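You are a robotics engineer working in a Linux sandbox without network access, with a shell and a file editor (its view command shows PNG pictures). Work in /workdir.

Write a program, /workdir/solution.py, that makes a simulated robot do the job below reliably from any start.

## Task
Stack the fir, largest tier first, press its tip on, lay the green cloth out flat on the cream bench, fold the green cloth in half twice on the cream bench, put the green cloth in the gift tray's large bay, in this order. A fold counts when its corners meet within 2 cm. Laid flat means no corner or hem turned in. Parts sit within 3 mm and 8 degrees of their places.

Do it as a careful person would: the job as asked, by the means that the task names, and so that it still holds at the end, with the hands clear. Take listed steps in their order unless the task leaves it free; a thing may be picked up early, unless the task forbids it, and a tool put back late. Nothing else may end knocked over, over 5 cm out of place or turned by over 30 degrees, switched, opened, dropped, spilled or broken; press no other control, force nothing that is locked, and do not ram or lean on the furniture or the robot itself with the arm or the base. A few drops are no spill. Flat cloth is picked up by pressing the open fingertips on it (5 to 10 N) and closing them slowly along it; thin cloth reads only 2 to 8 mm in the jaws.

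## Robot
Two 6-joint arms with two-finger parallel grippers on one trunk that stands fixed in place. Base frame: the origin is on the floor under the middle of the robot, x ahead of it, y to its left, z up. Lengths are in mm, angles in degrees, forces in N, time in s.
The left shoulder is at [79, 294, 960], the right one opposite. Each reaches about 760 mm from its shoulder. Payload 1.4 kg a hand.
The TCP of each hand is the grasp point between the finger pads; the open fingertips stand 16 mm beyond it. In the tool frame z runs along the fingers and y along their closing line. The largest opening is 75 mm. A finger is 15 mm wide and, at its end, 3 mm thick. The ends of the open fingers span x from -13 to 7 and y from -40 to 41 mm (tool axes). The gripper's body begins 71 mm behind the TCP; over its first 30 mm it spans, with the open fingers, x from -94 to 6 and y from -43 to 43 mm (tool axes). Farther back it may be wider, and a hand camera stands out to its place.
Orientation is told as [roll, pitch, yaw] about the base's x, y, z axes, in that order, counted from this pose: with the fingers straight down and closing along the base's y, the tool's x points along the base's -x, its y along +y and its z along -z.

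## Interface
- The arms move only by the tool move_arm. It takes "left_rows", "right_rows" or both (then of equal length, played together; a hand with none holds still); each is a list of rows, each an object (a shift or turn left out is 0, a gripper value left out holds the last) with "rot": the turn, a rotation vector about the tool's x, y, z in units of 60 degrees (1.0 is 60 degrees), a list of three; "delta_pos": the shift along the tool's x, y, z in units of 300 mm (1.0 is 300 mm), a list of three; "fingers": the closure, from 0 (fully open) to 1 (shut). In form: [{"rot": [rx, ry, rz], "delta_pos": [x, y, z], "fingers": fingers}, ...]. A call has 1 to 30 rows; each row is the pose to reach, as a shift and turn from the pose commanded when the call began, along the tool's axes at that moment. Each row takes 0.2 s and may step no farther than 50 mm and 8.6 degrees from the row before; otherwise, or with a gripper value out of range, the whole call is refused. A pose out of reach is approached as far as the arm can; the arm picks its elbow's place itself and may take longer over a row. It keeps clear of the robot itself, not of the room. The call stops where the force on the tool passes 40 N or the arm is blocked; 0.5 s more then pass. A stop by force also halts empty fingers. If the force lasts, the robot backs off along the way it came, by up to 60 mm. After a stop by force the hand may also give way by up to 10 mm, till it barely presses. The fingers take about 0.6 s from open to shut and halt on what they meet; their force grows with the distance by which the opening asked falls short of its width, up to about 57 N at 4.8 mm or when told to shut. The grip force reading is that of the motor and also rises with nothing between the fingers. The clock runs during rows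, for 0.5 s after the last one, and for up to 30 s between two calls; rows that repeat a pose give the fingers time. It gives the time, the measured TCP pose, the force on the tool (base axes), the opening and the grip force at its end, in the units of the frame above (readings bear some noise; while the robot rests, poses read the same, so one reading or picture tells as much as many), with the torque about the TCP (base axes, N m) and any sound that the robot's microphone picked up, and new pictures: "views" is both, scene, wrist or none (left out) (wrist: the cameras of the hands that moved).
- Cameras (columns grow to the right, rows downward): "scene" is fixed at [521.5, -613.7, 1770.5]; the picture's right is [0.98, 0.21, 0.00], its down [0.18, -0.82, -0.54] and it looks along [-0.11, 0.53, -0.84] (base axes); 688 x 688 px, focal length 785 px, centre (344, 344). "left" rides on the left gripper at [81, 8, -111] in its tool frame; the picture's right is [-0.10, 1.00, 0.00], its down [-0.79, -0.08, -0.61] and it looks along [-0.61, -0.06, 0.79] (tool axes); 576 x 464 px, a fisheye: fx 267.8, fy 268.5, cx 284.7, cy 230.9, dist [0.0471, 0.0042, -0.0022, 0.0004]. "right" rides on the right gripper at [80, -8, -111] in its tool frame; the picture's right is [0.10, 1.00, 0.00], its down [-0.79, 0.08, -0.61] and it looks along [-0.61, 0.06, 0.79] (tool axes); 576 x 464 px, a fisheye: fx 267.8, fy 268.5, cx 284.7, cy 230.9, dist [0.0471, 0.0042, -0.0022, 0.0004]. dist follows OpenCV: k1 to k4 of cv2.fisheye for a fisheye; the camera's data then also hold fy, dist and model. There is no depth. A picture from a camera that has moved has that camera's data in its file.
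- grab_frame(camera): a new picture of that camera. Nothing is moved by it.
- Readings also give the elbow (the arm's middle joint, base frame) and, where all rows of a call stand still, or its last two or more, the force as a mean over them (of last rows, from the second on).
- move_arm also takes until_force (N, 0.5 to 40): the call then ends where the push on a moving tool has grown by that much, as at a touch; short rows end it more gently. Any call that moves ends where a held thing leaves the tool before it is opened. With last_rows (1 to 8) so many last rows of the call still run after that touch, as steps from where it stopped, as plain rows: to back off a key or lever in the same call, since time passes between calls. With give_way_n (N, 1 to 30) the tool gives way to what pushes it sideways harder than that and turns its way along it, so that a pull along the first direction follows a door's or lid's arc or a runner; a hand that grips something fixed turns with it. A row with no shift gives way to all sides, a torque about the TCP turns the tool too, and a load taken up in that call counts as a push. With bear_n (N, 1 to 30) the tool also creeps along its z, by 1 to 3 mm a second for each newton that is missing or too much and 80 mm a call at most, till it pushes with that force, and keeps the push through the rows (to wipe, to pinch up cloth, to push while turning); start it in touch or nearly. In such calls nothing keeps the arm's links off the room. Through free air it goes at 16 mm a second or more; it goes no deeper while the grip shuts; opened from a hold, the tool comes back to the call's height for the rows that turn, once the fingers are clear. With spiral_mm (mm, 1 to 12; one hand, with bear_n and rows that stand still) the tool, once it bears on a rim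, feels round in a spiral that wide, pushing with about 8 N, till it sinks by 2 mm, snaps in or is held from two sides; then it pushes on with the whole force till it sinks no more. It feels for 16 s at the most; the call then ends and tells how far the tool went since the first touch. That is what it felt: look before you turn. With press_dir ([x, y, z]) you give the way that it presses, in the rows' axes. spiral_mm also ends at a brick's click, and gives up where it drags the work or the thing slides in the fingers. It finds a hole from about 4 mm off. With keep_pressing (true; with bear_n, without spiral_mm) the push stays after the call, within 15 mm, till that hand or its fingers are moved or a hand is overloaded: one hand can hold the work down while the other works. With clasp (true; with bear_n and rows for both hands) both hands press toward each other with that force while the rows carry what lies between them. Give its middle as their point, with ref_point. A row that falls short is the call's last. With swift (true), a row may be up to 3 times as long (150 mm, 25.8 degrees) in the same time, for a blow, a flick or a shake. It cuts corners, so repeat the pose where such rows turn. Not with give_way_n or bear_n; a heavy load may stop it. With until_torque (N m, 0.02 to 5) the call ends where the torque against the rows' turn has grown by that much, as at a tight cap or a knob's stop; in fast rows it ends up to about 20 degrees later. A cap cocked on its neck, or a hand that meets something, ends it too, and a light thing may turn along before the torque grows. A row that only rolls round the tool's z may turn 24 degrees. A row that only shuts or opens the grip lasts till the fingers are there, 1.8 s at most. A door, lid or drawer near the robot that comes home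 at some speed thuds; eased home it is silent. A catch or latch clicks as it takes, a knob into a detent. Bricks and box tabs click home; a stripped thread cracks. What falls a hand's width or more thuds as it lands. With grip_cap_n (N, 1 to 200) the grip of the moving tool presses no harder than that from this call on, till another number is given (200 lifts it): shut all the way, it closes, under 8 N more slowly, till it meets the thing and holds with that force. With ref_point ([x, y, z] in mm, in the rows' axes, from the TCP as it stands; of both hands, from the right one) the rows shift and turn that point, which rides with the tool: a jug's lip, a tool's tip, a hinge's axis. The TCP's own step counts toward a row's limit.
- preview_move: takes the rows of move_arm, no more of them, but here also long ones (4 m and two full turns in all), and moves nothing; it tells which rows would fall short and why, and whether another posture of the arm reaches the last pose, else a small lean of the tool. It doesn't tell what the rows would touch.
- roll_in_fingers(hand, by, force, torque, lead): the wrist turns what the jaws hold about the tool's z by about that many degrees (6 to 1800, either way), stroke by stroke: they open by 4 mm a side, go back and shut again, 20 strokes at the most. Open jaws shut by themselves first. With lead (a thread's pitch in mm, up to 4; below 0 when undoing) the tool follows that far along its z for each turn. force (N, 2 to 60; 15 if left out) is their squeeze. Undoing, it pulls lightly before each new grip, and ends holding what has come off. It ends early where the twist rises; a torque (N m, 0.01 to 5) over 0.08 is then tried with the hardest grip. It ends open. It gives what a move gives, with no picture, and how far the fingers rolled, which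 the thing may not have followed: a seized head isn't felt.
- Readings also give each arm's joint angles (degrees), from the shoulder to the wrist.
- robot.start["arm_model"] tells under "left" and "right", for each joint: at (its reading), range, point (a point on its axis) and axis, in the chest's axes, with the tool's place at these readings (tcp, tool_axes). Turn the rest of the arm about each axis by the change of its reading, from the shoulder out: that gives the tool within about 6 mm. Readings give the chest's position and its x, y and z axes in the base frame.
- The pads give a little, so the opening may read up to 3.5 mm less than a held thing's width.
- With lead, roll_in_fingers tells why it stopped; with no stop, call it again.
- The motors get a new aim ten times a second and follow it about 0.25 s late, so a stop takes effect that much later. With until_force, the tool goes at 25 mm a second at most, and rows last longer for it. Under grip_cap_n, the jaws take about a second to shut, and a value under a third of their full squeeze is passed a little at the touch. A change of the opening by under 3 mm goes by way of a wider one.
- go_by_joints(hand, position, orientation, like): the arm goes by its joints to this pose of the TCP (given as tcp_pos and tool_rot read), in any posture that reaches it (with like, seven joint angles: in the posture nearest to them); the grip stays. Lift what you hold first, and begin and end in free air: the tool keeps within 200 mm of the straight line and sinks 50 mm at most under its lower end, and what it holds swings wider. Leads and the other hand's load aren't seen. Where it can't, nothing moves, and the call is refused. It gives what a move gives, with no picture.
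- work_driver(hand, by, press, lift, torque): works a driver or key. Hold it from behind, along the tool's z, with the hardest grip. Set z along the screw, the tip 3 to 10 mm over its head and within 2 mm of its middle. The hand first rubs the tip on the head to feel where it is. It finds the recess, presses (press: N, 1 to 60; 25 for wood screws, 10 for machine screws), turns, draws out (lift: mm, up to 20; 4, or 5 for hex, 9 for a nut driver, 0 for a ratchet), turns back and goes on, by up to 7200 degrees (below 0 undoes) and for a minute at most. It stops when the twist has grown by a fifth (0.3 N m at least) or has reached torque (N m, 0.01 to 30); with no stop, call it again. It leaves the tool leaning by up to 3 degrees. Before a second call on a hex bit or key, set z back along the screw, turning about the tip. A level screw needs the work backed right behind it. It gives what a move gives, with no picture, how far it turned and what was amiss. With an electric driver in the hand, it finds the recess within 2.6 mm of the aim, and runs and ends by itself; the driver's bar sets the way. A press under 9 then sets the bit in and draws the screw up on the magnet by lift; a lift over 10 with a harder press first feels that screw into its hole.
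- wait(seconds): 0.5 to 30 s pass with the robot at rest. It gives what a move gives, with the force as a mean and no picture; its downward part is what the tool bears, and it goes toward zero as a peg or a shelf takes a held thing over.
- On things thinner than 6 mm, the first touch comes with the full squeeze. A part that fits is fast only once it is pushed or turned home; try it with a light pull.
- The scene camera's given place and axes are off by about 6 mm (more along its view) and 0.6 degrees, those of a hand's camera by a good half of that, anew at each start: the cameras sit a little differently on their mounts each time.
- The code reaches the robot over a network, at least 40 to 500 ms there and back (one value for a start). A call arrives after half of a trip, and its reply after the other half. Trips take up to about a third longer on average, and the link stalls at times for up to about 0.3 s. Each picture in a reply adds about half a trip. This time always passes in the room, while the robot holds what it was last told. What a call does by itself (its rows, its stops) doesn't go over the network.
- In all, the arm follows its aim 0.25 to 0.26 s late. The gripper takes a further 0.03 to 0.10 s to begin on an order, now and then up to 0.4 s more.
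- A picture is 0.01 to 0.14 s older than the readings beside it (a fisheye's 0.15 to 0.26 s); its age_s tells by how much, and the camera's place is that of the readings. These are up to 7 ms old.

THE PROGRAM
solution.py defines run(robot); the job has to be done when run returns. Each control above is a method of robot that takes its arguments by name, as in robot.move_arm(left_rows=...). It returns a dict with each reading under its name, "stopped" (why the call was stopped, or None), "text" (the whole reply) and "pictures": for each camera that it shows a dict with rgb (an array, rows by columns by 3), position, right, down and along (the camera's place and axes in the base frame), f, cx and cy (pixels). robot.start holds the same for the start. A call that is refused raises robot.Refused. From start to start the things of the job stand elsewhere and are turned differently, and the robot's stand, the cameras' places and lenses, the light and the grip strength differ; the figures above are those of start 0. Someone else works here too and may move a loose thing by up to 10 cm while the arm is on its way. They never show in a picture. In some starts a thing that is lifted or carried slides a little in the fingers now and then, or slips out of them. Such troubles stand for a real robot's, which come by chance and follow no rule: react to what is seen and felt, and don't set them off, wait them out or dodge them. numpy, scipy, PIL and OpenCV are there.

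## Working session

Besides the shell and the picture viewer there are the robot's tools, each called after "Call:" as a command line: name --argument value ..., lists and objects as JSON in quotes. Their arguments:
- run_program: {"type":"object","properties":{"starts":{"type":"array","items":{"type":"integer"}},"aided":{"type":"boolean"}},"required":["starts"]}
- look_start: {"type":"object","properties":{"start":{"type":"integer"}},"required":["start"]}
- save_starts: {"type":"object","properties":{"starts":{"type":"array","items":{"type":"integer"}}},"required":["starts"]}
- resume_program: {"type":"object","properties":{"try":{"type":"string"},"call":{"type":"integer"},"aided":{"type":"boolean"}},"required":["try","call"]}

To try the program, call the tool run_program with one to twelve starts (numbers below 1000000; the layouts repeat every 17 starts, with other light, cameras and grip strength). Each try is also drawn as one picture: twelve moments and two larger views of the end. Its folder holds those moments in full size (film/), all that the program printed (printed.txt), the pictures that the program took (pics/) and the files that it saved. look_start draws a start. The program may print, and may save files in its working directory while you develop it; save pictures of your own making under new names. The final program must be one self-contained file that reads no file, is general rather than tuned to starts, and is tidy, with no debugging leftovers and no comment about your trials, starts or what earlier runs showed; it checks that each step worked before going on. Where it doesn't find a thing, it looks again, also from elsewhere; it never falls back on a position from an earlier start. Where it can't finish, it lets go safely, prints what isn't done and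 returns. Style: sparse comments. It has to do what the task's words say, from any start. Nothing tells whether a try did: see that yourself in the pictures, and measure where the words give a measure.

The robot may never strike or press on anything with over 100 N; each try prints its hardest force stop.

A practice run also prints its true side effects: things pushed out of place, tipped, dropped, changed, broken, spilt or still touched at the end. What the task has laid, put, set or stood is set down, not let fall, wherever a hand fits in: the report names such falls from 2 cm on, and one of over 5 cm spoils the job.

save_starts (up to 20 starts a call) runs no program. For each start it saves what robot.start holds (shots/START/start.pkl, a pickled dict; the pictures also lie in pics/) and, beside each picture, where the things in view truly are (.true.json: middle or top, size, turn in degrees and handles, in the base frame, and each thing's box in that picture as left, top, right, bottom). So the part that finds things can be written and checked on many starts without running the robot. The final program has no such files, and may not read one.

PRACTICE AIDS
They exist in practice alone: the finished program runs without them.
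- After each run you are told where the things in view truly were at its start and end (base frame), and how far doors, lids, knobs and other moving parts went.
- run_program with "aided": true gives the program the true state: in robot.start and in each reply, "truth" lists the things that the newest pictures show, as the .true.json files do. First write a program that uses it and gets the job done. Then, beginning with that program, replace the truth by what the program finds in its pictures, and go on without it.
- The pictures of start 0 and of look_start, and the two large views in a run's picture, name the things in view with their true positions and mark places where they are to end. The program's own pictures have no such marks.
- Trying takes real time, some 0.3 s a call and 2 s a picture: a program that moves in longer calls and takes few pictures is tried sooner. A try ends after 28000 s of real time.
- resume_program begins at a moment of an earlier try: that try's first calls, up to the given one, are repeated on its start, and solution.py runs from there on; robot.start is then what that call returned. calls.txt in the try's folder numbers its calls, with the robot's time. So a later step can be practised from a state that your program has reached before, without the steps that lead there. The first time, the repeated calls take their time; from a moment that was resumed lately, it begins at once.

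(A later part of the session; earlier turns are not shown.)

```bash
cd /workdir; ls; wc -l src/*.py dev/*.py
```

```text
__pycache__
dev
pics
runs
shots
solution.py
src
start0
   115 src/a_geometry.py
   197 src/b_vision.py
   225 src/c_arm.py
   259 src/d_cell.py
   385 src/e_fir.py
   128 src/f_shape.py
   152 src/g_strokes.py
   258 src/h_cloth.py
     4 src/z_main.py
    13 dev/an1.py
    16 dev/an2.py
   146 dev/base0.py
    18 dev/common.py
    39 dev/devtail.py
     4 dev/ed.py
    27 dev/film.py
    39 dev/lib.py
   107 dev/pnp.py
    17 dev/rep.py
    13 dev/sheet.py
    18 dev/t.py
    24 dev/t2.py
    21 dev/t3.py
    15 dev/t4.py
    19 dev/t5.py
     9 dev/t6.py
     5 dev/t7.py
    21 dev/t8.py
    18 dev/t9.py
     7 dev/t_room.py
    31 dev/x1.py
     4 dev/x2.py
    89 dev/x3.py
    11 dev/x4.py
    53 dev/xlib.py
  2507 total
```

```bash
cd /workdir; cat src/h_cloth.py
```

```text
# --------------------------------------------------------------- the cloth

class Cloth:
    """Flattens the cloth, folds it twice and lays it into the tray."""

    def __init__(self, cell):
        self.cell = cell
        self.size = CLOTH_SIZE
        self.sheet = None

    def look(self, expected=None):
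        cell = self.cell
        for _ in range(3):
            points = cell.bench_points() if expected is None else at(
                place(expected, grid(-self.size / 2 - 60, self.size / 2 + 75, 30).reshape(-1, 2)), BENCH_Z)
            view = cell.overlook(points)
            outline = find_outline(view, cell.bench)
            if outline is None:
                expected = None
                continue
            self.sheet = Sheet(outline, self.size, expected)
            seen(self, view)  #dev
            aimed = expected is not None and norm(self.sheet.frame[:2] - expected[:2]) < 50
            if aimed or not view.sample(view.blind, at(outline + 5 * outward_normals(outline), BENCH_Z)).any():
                break
            expected = self.sheet.frame
        if outline is None:
            raise Failed('the cloth was not found')
        return self.sheet

    def has_room(self, frame, size, margin):
        """Whether a flat sheet would lie on the bench, clear of the tray."""
        hems = place(frame, sides(box(size), 40, 0)[0])
        return (self.cell.on_bench(hems, margin).all()
                and (np.abs(local(self.cell.tray, hems)) - TRAY_SIZE / 2).max(1).min() > margin + 18)

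    def places(self, ideal, middle, size):
        """A few frames near an ideal one from which a sheet, its middle so far along, has room."""
        shifts = np.array([[x, y, yaw] for x in range(-40, 101, 10) for y in range(-120, 201, 20) for yaw in (-12, 0, 12)], float)
        found = []
        for frame in ideal + shifts[np.argsort(norm(shifts * [1, 0.5, 3]))]:
            if all(norm((frame - other) * [1, 0.6, 2.5]) > 28 for other in found) and self.has_room(ahead(frame, middle), size, 20):
                found.append(frame)
        return found[:10]

    def turn_out(self):
        """Lift the cloth by its long hems, askew and off the middle: one short hem comes to lie free."""
        def lift_for(sheet):
            options = []
            for end, side, shift in itertools.product((0, 180), (1, -1), (0, 15, 30)):
                frame = sheet.frame + [0, 0, end]
                spots = place(frame, [[-70 - shift, 123 * side], [-3 - shift, -123 * side]])
                trail = frame[2] + 15 * side
                bare = [min(sheet.bare(spot + k * heading(trail)), 15) for spot in spots for k in (-32, 32)]
                options.append((sum(bare) - 0.1 * shift - 0.1 * abs(wrap(trail - 180)), spots, trail, side))
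            _, spots, trail, side = max(options, key=lambda option: option[0])
            say('turn_out', [round(o[0]) for o in options])  #dev
            grips = [Stroke([[*spot, 1, trail]], 64, LOOSE_STANCES) for spot in spots]
            return Lift(grips, trail, self.places([545, VAR['y0'] + 40 * side, 180 + 17 * side], 105, [250, 290]), 240, level=False)

        lift = self.shift(lift_for, 8)
        self.look(np.array([*place(lift.goal, local(lift.frame, self.sheet.frame)), self.sheet.frame[2] + lift.goal[2] - lift.frame[2]]))

    def spread(self):
        """Lift the cloth by the corners of a short hem and draw it out over the bench."""
        def lift_for(sheet):
            right, left = sheet.free_hem()[1]
            trail = bearing(left - right) - 90
            grips = [Stroke([[*corner + (VAR['out'] + 2 + VAR['gap2'] / 2) * heading(trail + angle), 1, trail + angle]], VAR['gap2'], PINCH_STANCES)
                     for corner, angle in ((right, 45), (left, -45))]
            return Lift(grips, trail, self.places([332, VAR['y0'], -5], 149, self.size), 300, release=min(VAR['gap2'] + 8, 75), low=10 + VAR['tuck'])

        lift = self.shift(lift_for, 15, smooth=True)
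        self.look(ahead(lift.goal, 149))

    def fold(self, ideal, spots, gap, **manner):
        """Lift the cloth by the line of the crease, so that the halves hang together, and lay it on its side."""
        length, width = self.size
        folded = np.array([length / 2, width])

        def lift_for(sheet):
            ends = sheet.corners.reshape(2, 2, 2).mean(1)
            trail = ideal[2] + wrap(bearing(ends[1] - ends[0]) + 90 - ideal[2], 180)
            grips = [Stroke([[*ends[0] + t * (ends[1] - ends[0]), 1, trail]], gap, PINCH_STANCES) for t in spots]
            return Lift(grips, trail, self.places(ideal, length / 4 - 10, folded), length / 2 - 15, **manner)

        lift = self.shift(lift_for)
        self.size = folded[::-1]
        self.look(ahead(lift.goal, length / 4 - 10) + [0, 0, 90])
        return lift.goal[2]

    def pack(self, trail):
        """Lift the folded cloth by its last crease and lay it into the large bay."""
        cell = self.cell
        bay = np.array([*place(cell.tray, BAY_CENTRE), cell.tray[2]])

        def lift_for(sheet):
            frame = np.array([*sheet.frame[:2], trail + wrap(sheet.frame[2] - 90 - trail, 180)])
            middle = self.size[1] / 2 - VAR['in5']
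            grip = Stroke([[*place(frame, [-middle, 0]), 3, frame[2]]], VAR['gap5'], PINCH_STANCES)
            goals = [ahead(bay + [0, 0, yaw], -middle) for yaw in (0, -90, 90)]
            return Lift([grip], frame[2], goals, middle + self.size[1] / 2 - 10, floor=TRAY_FLOOR_Z - BENCH_Z, over=50, release=VAR['rel5'])

        self.shift(lift_for, smooth=VAR['smooth5'])
        self.look(bay)

    def shift(self, lift_for, gain=np.inf, smooth=False):
        """Carry out the lift that suits the sheet as it lies. If that gains enough, the cloth is first slid to a better place."""
        for attempt in range(6):
            lift = lift_for(self.sheet)
            merit = max([merit for merit, _ in cast_strokes(self.cell, lift.grips)] + [-np.inf])
            needed = merit + gain * (1 + 2 * attempt) if np.isfinite(merit) and lift.plan(self.cell) else -np.inf
            goal = self.better_place(lift.grips, needed) if needed < np.inf else None
            if goal is not None:
                self.slide(goal)
            elif lift.cast is None:
                break
            elif self.pinch(lift.cast):
                self.carry(lift, smooth)
                return lift
            self.look(self.sheet.frame if goal is None else goal)
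        raise Failed('the hands cannot take hold of the cloth')

    def better_place(self, strokes, merit):
        """A frame for the sheet in which some strokes have more than this merit, the way there counted."""
        cell, frame = self.cell, self.sheet.frame
        places = []
        for shift in at(grid([-240, -240], [241, 241], 20).reshape(-1, 2), 0.0):
            outline = self.sheet.outline[::5] + shift[:2]
            if (norm(shift) > 25 and cell.on_bench(outline, 8).mean() > 0.93
                    and (np.abs(local(cell.tray, outline)) - TRAY_SIZE / 2).max(1).min() > 30):
                moved, cost = [stroke.moved(frame, frame + shift) for stroke in strokes], norm(shift) / 80
                hope = max(sum(stroke.merits(hand).max() + 5 for stroke, hand in zip(moved, hands))
                           for hands in (cell.hands, cell.hands[::-1]))
                if all(cell.on_bench(stroke.stations, 45).all() for stroke in moved):
                    places.append((hope - cost, cost, frame + shift, moved))
        goal = None
        for rank, (hope, cost, there, moved) in enumerate(sorted(places, key=lambda entry: -entry[0])[:60]):
            if hope - 0.2 * rank <= merit:
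                break
            for worth, _ in cast_strokes(cell, moved):
                if worth - cost > merit:
                    merit, goal = worth - cost, there
        say('   place', frame, goal, round(merit, 1))  #dev
        return goal

    def slide(self, goal):
        """Draw the whole cloth over the smooth bench under one finger."""
        cell, sheet = self.cell, self.sheet
        shift = (goal - sheet.frame)[:2]
        way = np.array([*centroid(sheet.outline), bearing(shift)])
        spots = place(sheet.frame, grid(-self.size / 2 + 5, self.size / 2, 20).reshape(-1, 2))
        spots = spots[[depth_in(sheet.outline, spot) > 10 for spot in spots]]
        merits = [min(sheet.bare(spot), 20) + 0.5 * front - abs(aside) for spot, (front, aside) in zip(spots, local(way, spots))]
        for spot in spots[np.argsort(merits)[::-1]]:
            for _, cast in cast_strokes(cell, [Stroke([[*p, 1, 0] for p in along(spot, spot + shift, 40)], 0, SHUT_STANCES)]):
                say('slide', spot, shift, cast[0].hand.side)  #dev
                if self.approach(cast):
                    self.rub(cast, 5)
                return
        raise Failed('the cloth is out of reach')

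    def swivel(self, goal):
        """Turn the whole cloth on the bench under a finger of each hand."""
        cell, frame = self.cell, self.sheet.frame
        frames = np.linspace(frame, [*goal[:2], frame[2] + wrap(goal[2] - frame[2] + 30, 180) - 30], 9)
        for radius, angle in itertools.product((90, 75), (90, 70, 110)):
            spot = np.clip(radius * heading(angle - frames[4, 2]), 25 - self.size / 2, self.size / 2 - 25)
            strokes = [Stroke([[*place(there, k * spot), 2, there[2]] for there in frames], 0, SHUT_STANCES) for k in (1, -1)]
            for _, cast in cast_strokes(cell, strokes):
                say('swivel', frames[0], frames[-1], spot)  #dev
                if self.approach(cast):
                    self.rub(cast, 5)
                return
        raise Failed('the cloth cannot be turned')

    def rub(self, strokes, force):
        aims = self.cell.press({stroke.hand: stroke.pose(0) for stroke in strokes}, force)
        ways = {}
        for stroke in strokes:
            poses = map(stroke.pose, range(1, len(stroke.stations)))
            ways[stroke.hand] = [stroke.hand.pushing(p + aims[stroke.hand][0] - stroke.pose(0)[0], R, force) for p, R in poses]
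        self.proceed(ways, step=10, rest=1)
        self.leave(list(ways))

    def approach(self, strokes):
        """Bring the hands over their first stations. Tells whether they see the cloth where it was."""
        cell = self.cell
        cell.make_way(cell.other(strokes[0].hand))
        for stroke in strokes:
            cell.warm_up(stroke.hand)
            if not cell.travel(stroke.hand, *stroke.pose(0, 40), stroke.gap, views='wrist'):
                return False
            view = cell.glance(stroke.hand)
            stash(cell, 'hover', view, outline=self.sheet.outline, gripper=np.packbits(view.gripper))  #dev
            if not self.sheet.shows_in(view):
                return False
        return True

    def leave(self, hands):
        self.cell.follow({hand: tilted_way(hand, [(at(hand.pose[0], BENCH_Z + z), hand.pose[1]) for z in (5, 20, 35, 50)])[1:]
                          for hand in hands}, step=16)

    def pinch(self, strokes):
        """Gather a ridge of cloth in each hand."""
        if not self.approach(strokes):
            return False
        empty = strokes
        for force in (7, 9, 11):
            self.work_jaws({stroke.hand: stroke.pose(0) for stroke in empty}, force + VAR.get('more', 0), 0)
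            say('PINCH', [stroke.hand.width for stroke in strokes])  #dev
            empty = [stroke for stroke in empty if stroke.hand.width < HELD_WIDTH]
            if not empty:
                for stroke in strokes: wrist(self.cell, stroke.hand, 'pinch')  #dev
                return True
            self.cell.follow({stroke.hand: [stroke.pose(0, 15), stroke.pose(0, 30), (*stroke.pose(0, 30), stroke.gap)] for stroke in empty}, rest=1)
        self.cell.drive({stroke.hand: [(*stroke.hand.aim, stroke.gap)] * 2 for stroke in strokes})
        self.leave([stroke.hand for stroke in strokes])
        return False

    def work_jaws(self, poses, force, gap, drifts=None):
        """Open or shut the jaws slowly while they bear on the cloth."""
        ways = {hand: [(*hand.pushing(p + t * (drifts[hand] if drifts else 0), R, force), hand.gap + t * (gap - hand.gap))
                       for t in np.linspace(0, 1, 9)[1:]] for hand, (p, R) in self.cell.press(poses, force).items()}
        for _ in range(4):
            if self.cell.follow(ways, rest=1):
                return
            done = min(np.argmin([abs(knot[2] - hand.width) for knot in way]) for hand, way in ways.items())
            ways = {hand: way[done:] for hand, way in ways.items()}

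    def proceed(self, ways, **options):
        """Follow some ways, going on after a stop."""
        for _ in range(4):
            if self.cell.follow(ways, **options):
                return
            done = np.argmin(sum(norm(np.array([knot[0] for knot in way]) - hand.pose[0]) for hand, way in ways.items()))
            ways = {hand: way[min(done + 1, len(way) - 1):] for hand, way in ways.items()}

    def carry(self, lift, smooth):
        cell, (up, down, away) = self.cell, lift.legs
        self.proceed(up, step=24, rest=VAR.get('rest', 2))
        snap(self, 'hang')  #dev
        for s in VAR.get('waits', ()): cell.robot.wait(seconds=s); snap(self, 'wait')  #dev
        self.proceed(down, step=16, rest=1)
        snap(self, 'laid')  #dev
        ends = {hand: way[-1] for hand, way in down.items()}
        if smooth:
            # The inner finger stays put while the outer one strokes the gathered cloth out again.
            inward = {stroke.hand: at(heading(stroke.stations[-1, 3]), 0.0) for stroke in lift.cast}
            self.work_jaws({hand: (p - lift.low * UP + VAR['tuck'] * inward[hand], R) for hand, (p, R) in ends.items()}, 5, lift.release,
                           {hand: -(lift.release / 2 + VAR['tuck']) * inward[hand] for hand in ends})
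            for hand in ends: wrist(cell, hand, 'open')  #dev
            self.leave(list(ends))
        else:
            self.proceed({hand: [(p + (2 + lift.release / 2 * abs(R[2, 1])) * UP, R, lift.release)] for hand, (p, R) in ends.items()}, rest=2)
            self.proceed(away, step=10)
```

```bash
cd /workdir; cat src/f_shape.py src/g_strokes.py; cat dev/xlib.py dev/x4.py dev/film.py dev/rep.py
```

```text
# ------------------------------------------------------- the cloth's shape

CLOTH_SIZE = np.array([360.0, 290.0])
HELD_WIDTH = 0.6


def find_outline(view, bench, z=BENCH_Z + 1):
    """The largest green patch on the bench as counter-clockwise points 2 mm apart, or None."""
    low = -BENCH_SIZE / 2 - 10
    cells = at(place(bench, grid(low, -low, 1.0)), z)
    green = cv2.GaussianBlur(view.sample(view.green, cells), (0, 0), 1.0)
    if (green > 0.07).sum() < 8000:
        return None
    mask = np.uint8(green > 0.4 * np.median(green[green > 0.07]))
    mask = cv2.morphologyEx(cv2.morphologyEx(mask, cv2.MORPH_OPEN, np.ones((3, 3))), cv2.MORPH_CLOSE, np.ones((9, 9)))
    contour = max(cv2.findContours(mask, cv2.RETR_EXTERNAL, cv2.CHAIN_APPROX_NONE)[0], key=cv2.contourArea)
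    points = gaussian_filter1d(contour[:, 0, ::-1] + low, 1.5, axis=0, mode='wrap')
    length = np.cumsum(norm(points - np.roll(points, 1, 0)))
    points = np.column_stack([np.interp(np.arange(length[0], length[-1], 2), length, c) for c in points.T])
    return place(bench, points) if area(points) > 8000 else None


def area(polygon):
    return cv2.contourArea(np.float32(polygon))


def centroid(polygon):
    moments = cv2.moments(np.float32(polygon))
    return np.array([moments['m10'], moments['m01']]) / moments['m00']


def depth_in(polygon, point):
    return cv2.pointPolygonTest(np.float32(polygon), tuple(map(float, point)), True)


def outward_normals(outline):
    return -perp(unit(np.roll(outline, -4, 0) - np.roll(outline, 4, 0)))


def fit_sheet(outline, size, expected=None):
    """Corners of the sheet of this size whose hems run along most of the outline; the first side is size[0] long."""
    normals, middle = outward_normals(outline), centroid(outline)
    angles, offsets = np.arange(0, 360, 2), np.arange(-120, 121, 2.0)
    facing = heading(angles) @ normals.T > np.cos(np.radians(17))
    reach = heading(angles) @ (outline - middle).T
    shift = heading(angles[:90]) @ (np.zeros(2) if expected is None else expected[:2] - middle)
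    bands = []
    for width in size:
        votes = np.array([np.exp(-((r[f, None] - width / 2 - offsets) / 9) ** 2).sum(0) for r, f in zip(reach, facing)])
        votes = np.sqrt(votes[:90] + 10) + np.sqrt(votes[90:, ::-1] + 10)
        votes -= np.minimum(np.abs(offsets - shift[:, None]) * (0.01 if expected is None else 0.08), 3.5)
        bands.append((votes.max(1), offsets[votes.argmax(1)]))
    skew = wrap(angles[:90, None] - angles[:90] - 90, 180)
    merit = bands[0][0][:, None] + bands[1][0] - (skew / 5) ** 2
    if expected is not None:
        merit -= 3 * (np.abs(wrap(angles[:90, None] - expected[2], 180)) > 45)
    i, j = np.unravel_index(merit.argmax(), merit.shape)
    sign = np.sign(perp(heading(angles[i])) @ heading(angles[j]))
    axes = np.array([heading(angles[i]), sign * heading(angles[j])])
    corners = middle + np.linalg.solve(axes, (box(size) + [bands[0][1][i], sign * bands[1][1][j]]).T).T
    return np.array([hem_crossing(outline, normals, *np.roll(corners, 1 - k, 0)[:3]) for k in range(4)])


def hem_crossing(outline, normals, before, corner, after):
    """Where the two hems would meet, judged from their stretches nearest to the corner."""
    rows, values = [], []
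    for end, side in ((before, 1), (after, -1)):
        u = unit(end - corner)
        n = side * perp(u)
        s, d = (outline - corner) @ u, (outline - corner) @ n
        usable = (normals @ n > 0.94) & (np.abs(d) < 20) & (s > 0) & (s < norm(end - corner))
        A, line = np.column_stack([np.ones(len(s)), s / 100]), np.zeros(2)
        for spread in (15, 8, 5, 4):
            weights = usable * np.exp(-s / 60) / (1 + ((d - A @ line) / spread) ** 4)
            line = np.linalg.solve(A.T @ (A * weights[:, None]) + np.diag([0.01, 0.3]), A.T @ (weights * d))
        rows.append(n - u * line[1] / 100)
        values.append(line[0])
    return corner + np.linalg.solve(rows, values)


class Flap:
    """A corner that is missing from the outline, taken to be turned in over a straight crease."""

    def __init__(self, sheet, k):
        self.corner = sheet.corners[k]
        self.inward = unit(unit(sheet.corners[k - 1] - self.corner) + unit(sheet.corners[k - 3] - self.corner))
        normals = heading(bearing(-self.inward) + np.arange(-45, 46, 3))
        depths = self.corner @ normals.T - (sheet.inner @ normals.T).max(0)
        self.depth, self.normal = depths.max(), normals[depths.argmax()]

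    def mirror(self, point):
        """Where a point of the flat sheet lies now, and the reverse."""
        return point - 2 * ((point - self.corner) @ self.normal + self.depth) * self.normal


class Sheet:
    """The cloth as it lies: its outline, and the corners that it would have if it lay flat."""

    def __init__(self, outline, size, expected=None):
        self.outline, self.size = outline, size
        self.corners = fit_sheet(outline, size, expected)
        c = self.corners
        self.frame = np.array([*c.mean(0), bearing(c[1] + c[2] - c[0] - c[3])])
        self.inner = np.array([p for p in outline if depth_in(c, p) > -12] + [self.frame[:2]])
        self.flaps = sorted((Flap(self, k) for k in range(4)), key=lambda flap: -flap.depth)

    def bare(self, point):
        """How far a point is within the part of the cloth that no flap covers."""
        return min([depth_in(self.outline, point)]
                   + [-depth_in(self.corners, flap.mirror(point)) for flap in self.flaps if flap.depth > 15])

    def free_hem(self):
        """The short hem whose corners lie out best: how much it lacks, and its corners from right to left, looking in."""
        lack = [Flap(self, k).depth for k in range(4)]
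        hems = [(max(lack[a], lack[b]), self.corners[[a, b]]) for a, b in ((0, 3), (2, 1))]
        return min(hems, key=lambda hem: max(hem[0], 20) + 0.05 * hem[1][:, 0].mean())

    def shows_in(self, view):
        """Whether a hand's view has the outline where it was."""
        normals = outward_normals(self.outline)
        inside, outside = (at(self.outline + k * normals, BENCH_Z + 2) for k in (-9, 9))
        blind = view.blind | view.gripper
        shown = ~view.sample(blind, inside) & ~view.sample(blind, outside) & (norm(self.outline - view.t[:2]) < 240)
        right = (view.sample(view.green, inside) > 0.04) & (view.sample(view.green, outside) < 0.06)
        say('   shows', shown.sum(), round(right[shown].mean(), 2))  #dev
        return (right & shown).sum() >= 0.3 * shown.sum()


# ------------------------------------------------------ hands on the cloth

def touch_pose(xy, height, R):
    """The pose whose fingertips are at a height over a point of the bench."""
    corner = lowest_corner(R) * (abs(R[2, 0]) > 0.05)
    return at(xy, BENCH_Z + height) - corner * [0.6, 0.6, 1], R


def pinch_stances(twists):
    return [(attitude(yaw + twist, lean), 0.1 * abs(lean) + 0.15 * abs(twist))
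            for yaw in (90, 270) for twist in twists for lean in range(-30, 41, 5)]


# A stance is a rotation, counted from a station's bearing, and its cost.
SHUT_STANCES = [(attitude(yaw, lean) @ turn([0, 0, spin]), 0.1 * lean) for yaw in range(0, 360, 20)
                for lean in (10, 20, 30, 40) for spin in (0, 90, 180, 270)]
PINCH_STANCES = pinch_stances([0])
LOOSE_STANCES = pinch_stances([-30, -15, 0, 15, 30])
TILTS = at(grid([-84, -84], [85, 85], 4).reshape(-1, 2), 0.0)


class Stroke:
    """One hand's part in a move: stations (x, y, height, bearing) and the stances that would do at them."""

    def __init__(self, stations, gap, stances):
        self.stations, self.gap, self.stances = np.array(stations, float), gap, stances
        self.hand = self.stance = None

    def moved(self, old, new):
        stroke = copy.copy(self)
        stroke.stations = np.column_stack([place(new, local(old, self.stations)), self.stations[:, 2:] + [0, new[2] - old[2]]])
        return stroke

    def then(self, other):
        return Stroke(np.vstack([self.stations, other.stations]), self.gap, self.stances)

    def pose(self, k, rise=0.0):
        x, y, height, angle = self.stations[k]
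        return touch_pose([x, y], height + rise, turn([0, 0, angle]) @ self.stance)

    def merits(self, hand):
        turns, costs = map(np.array, zip(*self.stances))
        spare = np.full(len(turns), 15.0)
        for x, y, height, angle in np.vstack([self.stations, self.stations + [0, 0, 45, 0]]):
            spare = np.minimum(spare, slack(hand.side, at([x, y], BENCH_Z + height), turn([0, 0, angle]) @ turns))
            if spare.max() < 4:
                break
        return np.where(spare >= 4, 0.5 * spare - costs, -np.inf)

    def choices(self, cell, hand):
        """The best ways for a hand to do it, as (merit, stroke, the arm's spheres at each station)."""
        merits, found = self.merits(hand), []
        for i in np.argsort(-merits)[:min(70, np.isfinite(merits).sum())]:
            stroke = copy.copy(self)
            stroke.hand, stroke.stance = hand, self.stances[i][0]
            poses = [stroke.pose(k) for k in range(len(self.stations))]
            room = min(cell.clearance(hand, *pose, self.gap, alone=True) for pose in poses)
            if room > 10:
                found.append((merits[i] + 0.2 * min(room, 25), stroke, [arm_balls(hand.side, *pose, self.gap) for pose in poses]))
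        return found

    def in_reach(self):
        return all(self.hand.reaches(*self.pose(k, rise)) for k in range(len(self.stations)) for rise in (0, 40))


def cast_strokes(cell, strokes, count=1):
    """The best few ways to give one or two strokes to the hands, as (merit, strokes with hand and stance)."""
    options, best = [], []
    for hands in (cell.hands, cell.hands[::-1]):
        if all(np.isfinite(stroke.merits(hand)).any() for stroke, hand in zip(strokes, hands)):
            options += itertools.product(*(stroke.choices(cell, hand) for stroke, hand in zip(strokes, hands)))
    for option in sorted(options, key=lambda option: -sum(choice[0] for choice in option)):
        merits, cast, balls = zip(*option)
        if len(best) == count and sum(merits) <= best[-1][0]:
            break
        room = min(ball_gap(*pair) for pair in zip(*balls)) if len(cast) > 1 else 30
        if room > 14 and all(stroke.in_reach() for stroke in cast):
            best = sorted(best + [(sum(merits) - 0.3 * max(30 - room, 0), cast)], key=lambda entry: -entry[0])[:count]
    return best


def tilted_way(hand, poses):
    """The poses, each tilted as far as the arm needs to reach it."""
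    turns = Rotation.from_rotvec(TILTS, degrees=True).as_matrix()
    spare = np.array([slack(hand.side, p, turns @ R) for p, R in (hand.as_read(*pose) for pose in poses)])
    wanted = np.minimum(np.arange(len(poses)) + 1, 4.5)
    tilts = np.zeros((len(poses), 3))
    for _ in range(3):
        tilts[1:-1] = gaussian_filter1d(tilts, 0.8, axis=0, mode='nearest')[1:-1]
        tilts = TILTS[(np.minimum(spare, wanted[:, None]) - 0.05 * cdist(tilts, TILTS)).argmax(1)]
    return [(p, turn(tilt) @ R) for (p, R), tilt in zip(poses, tilts)]


def ways_margin(cell, ways):
    """The least room or joint slack on ways that the hands go together."""
    margins = []
    for poses in zip(*ways.values()):
        for hand, pose in zip(ways, poses):
            margins += [slack(hand.side, *hand.as_read(*pose)), cell.clearance(hand, *pose, 20, alone=True) - 8]
        if len(ways) > 1:
            margins.append(ball_gap(*(arm_balls(hand.side, *pose, 20) for hand, pose in zip(ways, poses))) - 12)
    say('   margins', np.reshape(margins, (-1, 3 * len(ways) - 1)).min(0), np.reshape(margins, (-1, 3 * len(ways) - 1)).argmin(0))  #dev
    return min(margins)


class Lift:
    """The hands pinch the cloth, hoist it till it hangs free, and lay it down trailing behind them.

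    Its frames lie midway between the pinches and point along the trailing cloth. At the end the
    fingers lean back by tilt, open to release and draw out from the cloth by draw.
    """

    def __init__(self, grips, trail, goals, hang, tilt=0.0, release=40.0, draw=0.0, floor=0.0, over=40.0, level=True, low=8.0, taut=0.0):
        self.grips, self.goals, self.hang = grips, goals, hang
        self.frame = np.array([*np.mean([grip.stations[0, :2] for grip in grips], 0), trail])
        self.tilt, self.release, self.draw, self.floor, self.over, self.level = tilt, release, draw, floor, over, level
        self.low, self.taut = low, taut
        self.cast = self.goal = self.legs = None

    def plan(self, cell):
        """Choose a goal, hands and stances. Tells whether there are any that do."""
        for goal in self.goals:
            strokes = [grip.then(grip.moved(self.frame, goal)) if self.level else grip for grip in self.grips]
            for _, cast in cast_strokes(cell, strokes, 8):
                ways, ends = self.ways(cast, goal)
                if ways_margin(cell, ways) > 0:
                    self.cast, self.goal = cast, goal
                    self.legs = [{hand: way[a:b] for hand, way in ways.items()} for a, b in zip(ends, ends[1:])]
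                    say('plan', self.frame, goal, [(s.hand.side, Rotation.from_matrix(s.pose(0)[1] @ DOWN).as_euler('xyz', degrees=True), Rotation.from_matrix(ways[s.hand][ends[2] - 1][1] @ DOWN).as_euler('xyz', degrees=True)) for s in cast])  #dev
                    return True
        return False

    def ways(self, cast, goal):
        """The hands' poses, and where the hoisting, the laying and the leaving begin and end among them."""
        start, end, back = at(self.frame, 0.0), at(goal, self.floor), at(heading(goal[2]), 0.0)
        high = (self.hang + self.over) * UP
        top = end + (self.hang + 35) * back + high
        knots = [start, at(start + 0.35 * (top - start), 0.0) + high, top, end + (self.hang - 30) * back + (self.hang - 25) * UP,
                 end + self.low * UP, end - self.draw * back + 24 * UP, end - self.draw * back + 50 * UP]
        legs = [[start]] + [np.linspace(a, b, int(norm(b - a) / 30) + 2)[1:] for a, b in zip(knots, knots[1:])]
        ends = np.cumsum([len(leg) for leg in legs])[[0, 2, 4, 6]]
        swing, ways = wrap(goal[2] - self.frame[2]), {}
        for stroke in cast:
            (p, R), poses = stroke.pose(0), []
            for k, middle in enumerate(np.vstack(legs), 1):
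                about = turn(np.interp(k, [3, ends[1]], [0, swing]) * UP)
                tilt = turn(np.interp(k, ends[1:3], [0, self.tilt]) * np.cross(back, UP))
                poses.append((middle + about @ (p - start + np.interp(k, [2, 5], [0, self.taut / 2]) * at(unit(stroke.stations[0, :2] - start[:2]), 0.0)), tilt @ about @ R))
            ways[stroke.hand] = tilted_way(stroke.hand, poses)
        return ways, ends


CAMS = {0: [521.5, -613.7, 1770.5], 1: [372.6, -1211.0, 1659.7], 2: [624.9, -1571.3, 1806.6], 3: [464.9, -1012.9, 1949.3], 4: [541.3, 654.4, 1662.6], 5: [495.0, 741.3, 1519.6], 6: [213.9, -777.4, 1666.1], 7: [552.3, 870.9, 1549.3], 8: [58.1, 837.9, 1484.3], 9: [291.2, -887.2, 1470.5], 10: [572.0, 682.7, 1718.8], 11: [458.2, -754.1, 1652.9], 12: [675.0, 655.3, 1686.7], 13: [506.8, 692.4, 1680.7], 14: [335.0, -895.3, 1414.1], 15: [661.9, -830.5, 1424.7], 16: [613.0, 672.9, 1626.8], 22: [85.1, -712.2, 1690.9], 39: [486.9, -1230.2, 1707.0], 56: [-91.2, -1307.6, 2136.5], 73: [-97.4, -837.8, 1449.9], 90: [569.4, -1301.0, 1577.3], 107: [-257.2, -1306.9, 2057.9], 124: [-84.1, -1197.5, 1610.6], 141: [-38.8, -874.2, 1444.6], 158: [-80.6, -831.1, 1473.8], 175: [273.8, -999.3, 1409.9], 192: [446.2, -939.5, 1515.1]}
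def start_no(robot):
    return min(CAMS, key=lambda s: norm(np.array(CAMS[s]) - robot.start['pictures']['scene']['position']))
def setup(robot, hands=('left', 'right')):
    cell = Cell(robot); cell.learn_room()
    g = robot.truth['gift tray']; tg = np.array([*g['centre'][:2], 0]); cell.W = lambda p: place(cell.tray, local(tg, p))
    cell.post = cell.W(np.array(tg[:2]) + [-115, 50])
    for h in hands: cell.warm_up(getattr(cell, h))
    return cell
def look(cell, tag, aside=True):
    if aside: view = cell.overlook(cell.bench_points())
    else:
        cell.reply = {'pictures': {}}; view = View(cell.picture('scene')).posed(cell.camera.t, cell.camera.R)
    t = cell.robot.truth['green cloth']; P = cell.W(t['own_corners'])
    say('LOOK', tag, np.round(at(P, np.array(t['own_corners'])[:, 2])).astype(int).tolist(), t['lies_open'], t['top_z']); stash(cell, tag, view, corners=P)
    return P
def on_cloth(xy, z, R):
    return at(xy, z + 1) - lowest_corner(R) * [0.6 * (abs(R[2, 0]) > 0.05)] * [1, 1, 0] - lowest_corner(R) * UP, R
def jaws(cell, hand, stations, prefer=0):
    best = -1e9, None
    for flip in (90, -90):
        for lean in range(-25, 41, 5):
            poses = [on_cloth(xy, z, attitude(b + flip, lean)) for xy, z, b in stations]
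            spare = min(slack(hand.side, *hand.as_read(*pose)) for pose in poses)
            room = min(cell.clearance(hand, *pose, 75, alone=True) for pose in poses)
            merit = 0.4 * min(spare, 12) + 5 * min(spare, 0) + min(room, 15) - 0.15 * abs(lean - prefer)
            if merit > best[0]: best = merit, [R for _, R in poses], flip, lean, spare, room
    say('jaws', hand.side, best[2:])
    return best[1]
def hover(cell, hand, xy, R, gap=75):
    cell.travel(hand, *on_cloth(xy, BENCH_Z + 55, R), gap, views='wrist')
    stash(cell, 'hover', cell.glance(hand))
def pinch(cell, spots, gap, force, rows=6, shift=None):
    cell.follow({h: [(*on_cloth(xy, BENCH_Z + 35, R), gap)] for h, (xy, R) in spots.items()})
    aims = cell.press({h: on_cloth(xy, BENCH_Z, R) for h, (xy, R) in spots.items()}, force)
    cell.follow({h: [(*h.pushing(p + (0 if shift is None else t * at(shift[h], 0.)), R, force), gap * (1 - t)) for t in np.linspace(0, 1, rows + 1)[1:]] for h, (p, R) in aims.items()}, rest=1)
    say('PINCH', [h.width for h in spots])
def wrist(cell, hand, tag):
    view = hand.eye(cell.picture(hand.side)); view.hand = hand.pose; stash(cell, tag, view)
VAR = dict(y0=40, out=14, gap2=56, in5=30, gap5=50, rel5=40, smooth5=False)
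def snap(C, tag):
    cell = C.cell; cell.reply = {'pictures': {}}; view = View(cell.picture('scene')).posed(cell.camera.t, cell.camera.R)
    t = cell.robot.truth.get('green cloth'); say('SNAP', tag, t and np.int32(t['own_corners']).tolist())
    stash(cell, tag, view, raw=np.mean([h.pose[0] for h in cell.hands if h.gap < 1] or [cell.right.pose[0]], 0), half=max(C.size) * .5 + 90)
def seen(cloth, view, tag='look'):
    cell = cloth.cell; t = cell.robot.truth.get('green cloth'); S = cloth.sheet; kw = {}
    say('SHEET', S.frame, [round(f.depth) for f in S.flaps], np.round(norm(S.corners - np.roll(S.corners, -1, 0))), 'area', round(area(S.outline) / np.prod(S.size), 3))
    if t and 'gift tray' in cell.robot.truth:
        tg = np.array([*cell.robot.truth['gift tray']['centre'][:2], 0]); T = np.array(t['own_corners']); kw['corners'] = P = place(cell.tray, local(tg, T))
        say('TRUE', np.round(at(P, T[:, 2])).astype(int).tolist(), t['lies_open'], t['top_z'])
    stash(cell, tag, view, centre=S.frame[:2], polys=[S.corners], half=max(S.size) * 0.5 + 80, **kw)
def peek(cloth, hand, tag):
    if VAR.get('peek'): wrist(cloth.cell, hand, tag)
def cloth_job(C, v):
    VAR.update(out=(28, 34)[v // 6], gap2=(66, 56)[v // 6], tuck=(0, 18)[v % 2])
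    step('t'); VAR['waits'] = (); C.turn_out()
    VAR['waits'] = (3, 12) if v % 4 < 2 else ()
    step('s'); C.spread()
    step('f'); C.fold([390, VAR['y0'] + 10, -15], (0.076, 0.924), (60, 74, 67)[v % 3], tilt=30, release=16, draw=30, taut=(0, 10)[(v // 3) % 2])
    step('r'); goal = np.array([425, VAR['y0'] - 30, 0.]); C.swivel(goal); C.look(goal)
    step('g'); VAR['waits'] = (); C.fold([380, VAR['y0'] - 40, 0], (0.11, 0.89), 74, tilt=25, release=20, draw=30)
def experiment(robot):
    v = (start_no(robot) - 5) // 17; VAR['y0'] = 110
    cell = setup(robot); C = Cloth(cell); C.look(); cloth_job(C, v)
from lib import *
# film.py size cols runs... [-t tags]
a=sys.argv[1:]; tags=None
if '-t' in a: tags=a[a.index('-t')+1].split(','); a=a[:a.index('-t')]
W=int(a[0]); ims=[]
for n in a[2:]:
    log=loadlog(n); k=0
    cnt={}
    for st in loadstash(n):
        cnt[st['tag']]=cnt.get(st['tag'],-1)+1; st['tag']+=str(cnt[st['tag']])
        if 't' not in st or (st['tag'][:5] in ('hover','sight') if tags is None else not any(t in (st['tag'],st['tag'].rstrip('0123456789'),st.get('step'),st.get('step','')+'.'+st['tag'].rstrip('0123456789')) for t in tags)): continue
        v=stview(log,st)
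        if 'raw' in st:
            c=st['raw']*[1,1,.5]+[0,0,370]; q=v.project(c); h=st.get('half',280)*v.f[0]/norm(c-v.t)
            im=cv2.warpAffine(show(v,scale=1,gamma=.75),np.array([[W/2/h,0,W/2-q[0]*W/2/h],[0,W/2/h,W/2-q[1]*W/2/h]]),(W,W))
        elif v.lens is None:
            c=st['centre'] if 'centre' in st else np.mean(st['corners'],0); h=st.get('half',270)
            P=at(grid(c-h,c+h,2*h/W)[:W,:W],742.)[::-1,::-1]
            im=np.uint8(np.clip(1.2*np.stack([v.sample(v.rgb[...,j],P) for j in (2,1,0)],-1),0,255)).copy()
            px=lambda q: np.int32(W-1-(np.asarray(q)[...,:2]-c+h)[...,::-1]*W/2/h)
            for nm,q in zip('ABCD',st.get('corners',[])): cv2.circle(im,tuple(px(q)),2,(0,0,255),-1); cv2.putText(im,nm,tuple(px(q)+3),0,.4,(0,0,255),1)
            for poly in st.get('polys',[]): cv2.polylines(im,[px(poly)],True,(255,0,255),1)
        else: im=cv2.resize(show(v,scale=1,crop=(130,70,440,380),gamma=.7),(W,W))
        cv2.putText(im,f"{n} {st['tag']}",(3,12),0,.4,(255,0,0),1); ims.append(im); k+=1
    if k>int(a[1])/2:
        while len(ims)%int(a[1]): ims.append(0*ims[0])
sheet(ims,int(a[1]))
# per look: lies_open, skew, corner mismatches; pinch widths in between
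from lib import *
import re
for d in sorted(glob.glob(f'/workdir/runs/{int(sys.argv[1]):03d}_*'),key=lambda d:int(d.split('start')[1].split('_')[0])):
    out=[]
    for l in open(d+'/say.txt'):
        if l.startswith('PINCH'): out.append('w'+l[7:-2].replace(', ','/'))
        if l.startswith('slide'): out.append('SL')
        if l.startswith('STEP'): out.append('|'+l[5:-1])
        if l.startswith('TRUE'):
            P=np.array(eval(l[5:l.index(']]')+2]))[:,:2]; o=float(l.split()[-2])
            if o>.85: s=f'[{o} sk{wrap(bearing(P[0]-P[1]+P[3]-P[2])-bearing(P[3]-P[0]+P[2]-P[1])-90,180):.1f}]'
            elif .42<o<.58 and norm(P[0]-P[3])<70: s=f'[{o} {norm(P[0]-P[3]):.0f},{norm(P[1]-P[2]):.0f}]'
            elif o<=.42: s=f'[{o} {cdist(P,P).max():.0f}]'
            else: s=f'[{o}]'
            if not out or out[-1]!=s: out.append(s)
    print(d.split('start')[1],' '.join(out)[:int((sys.argv[2:] or [220])[0])])
```

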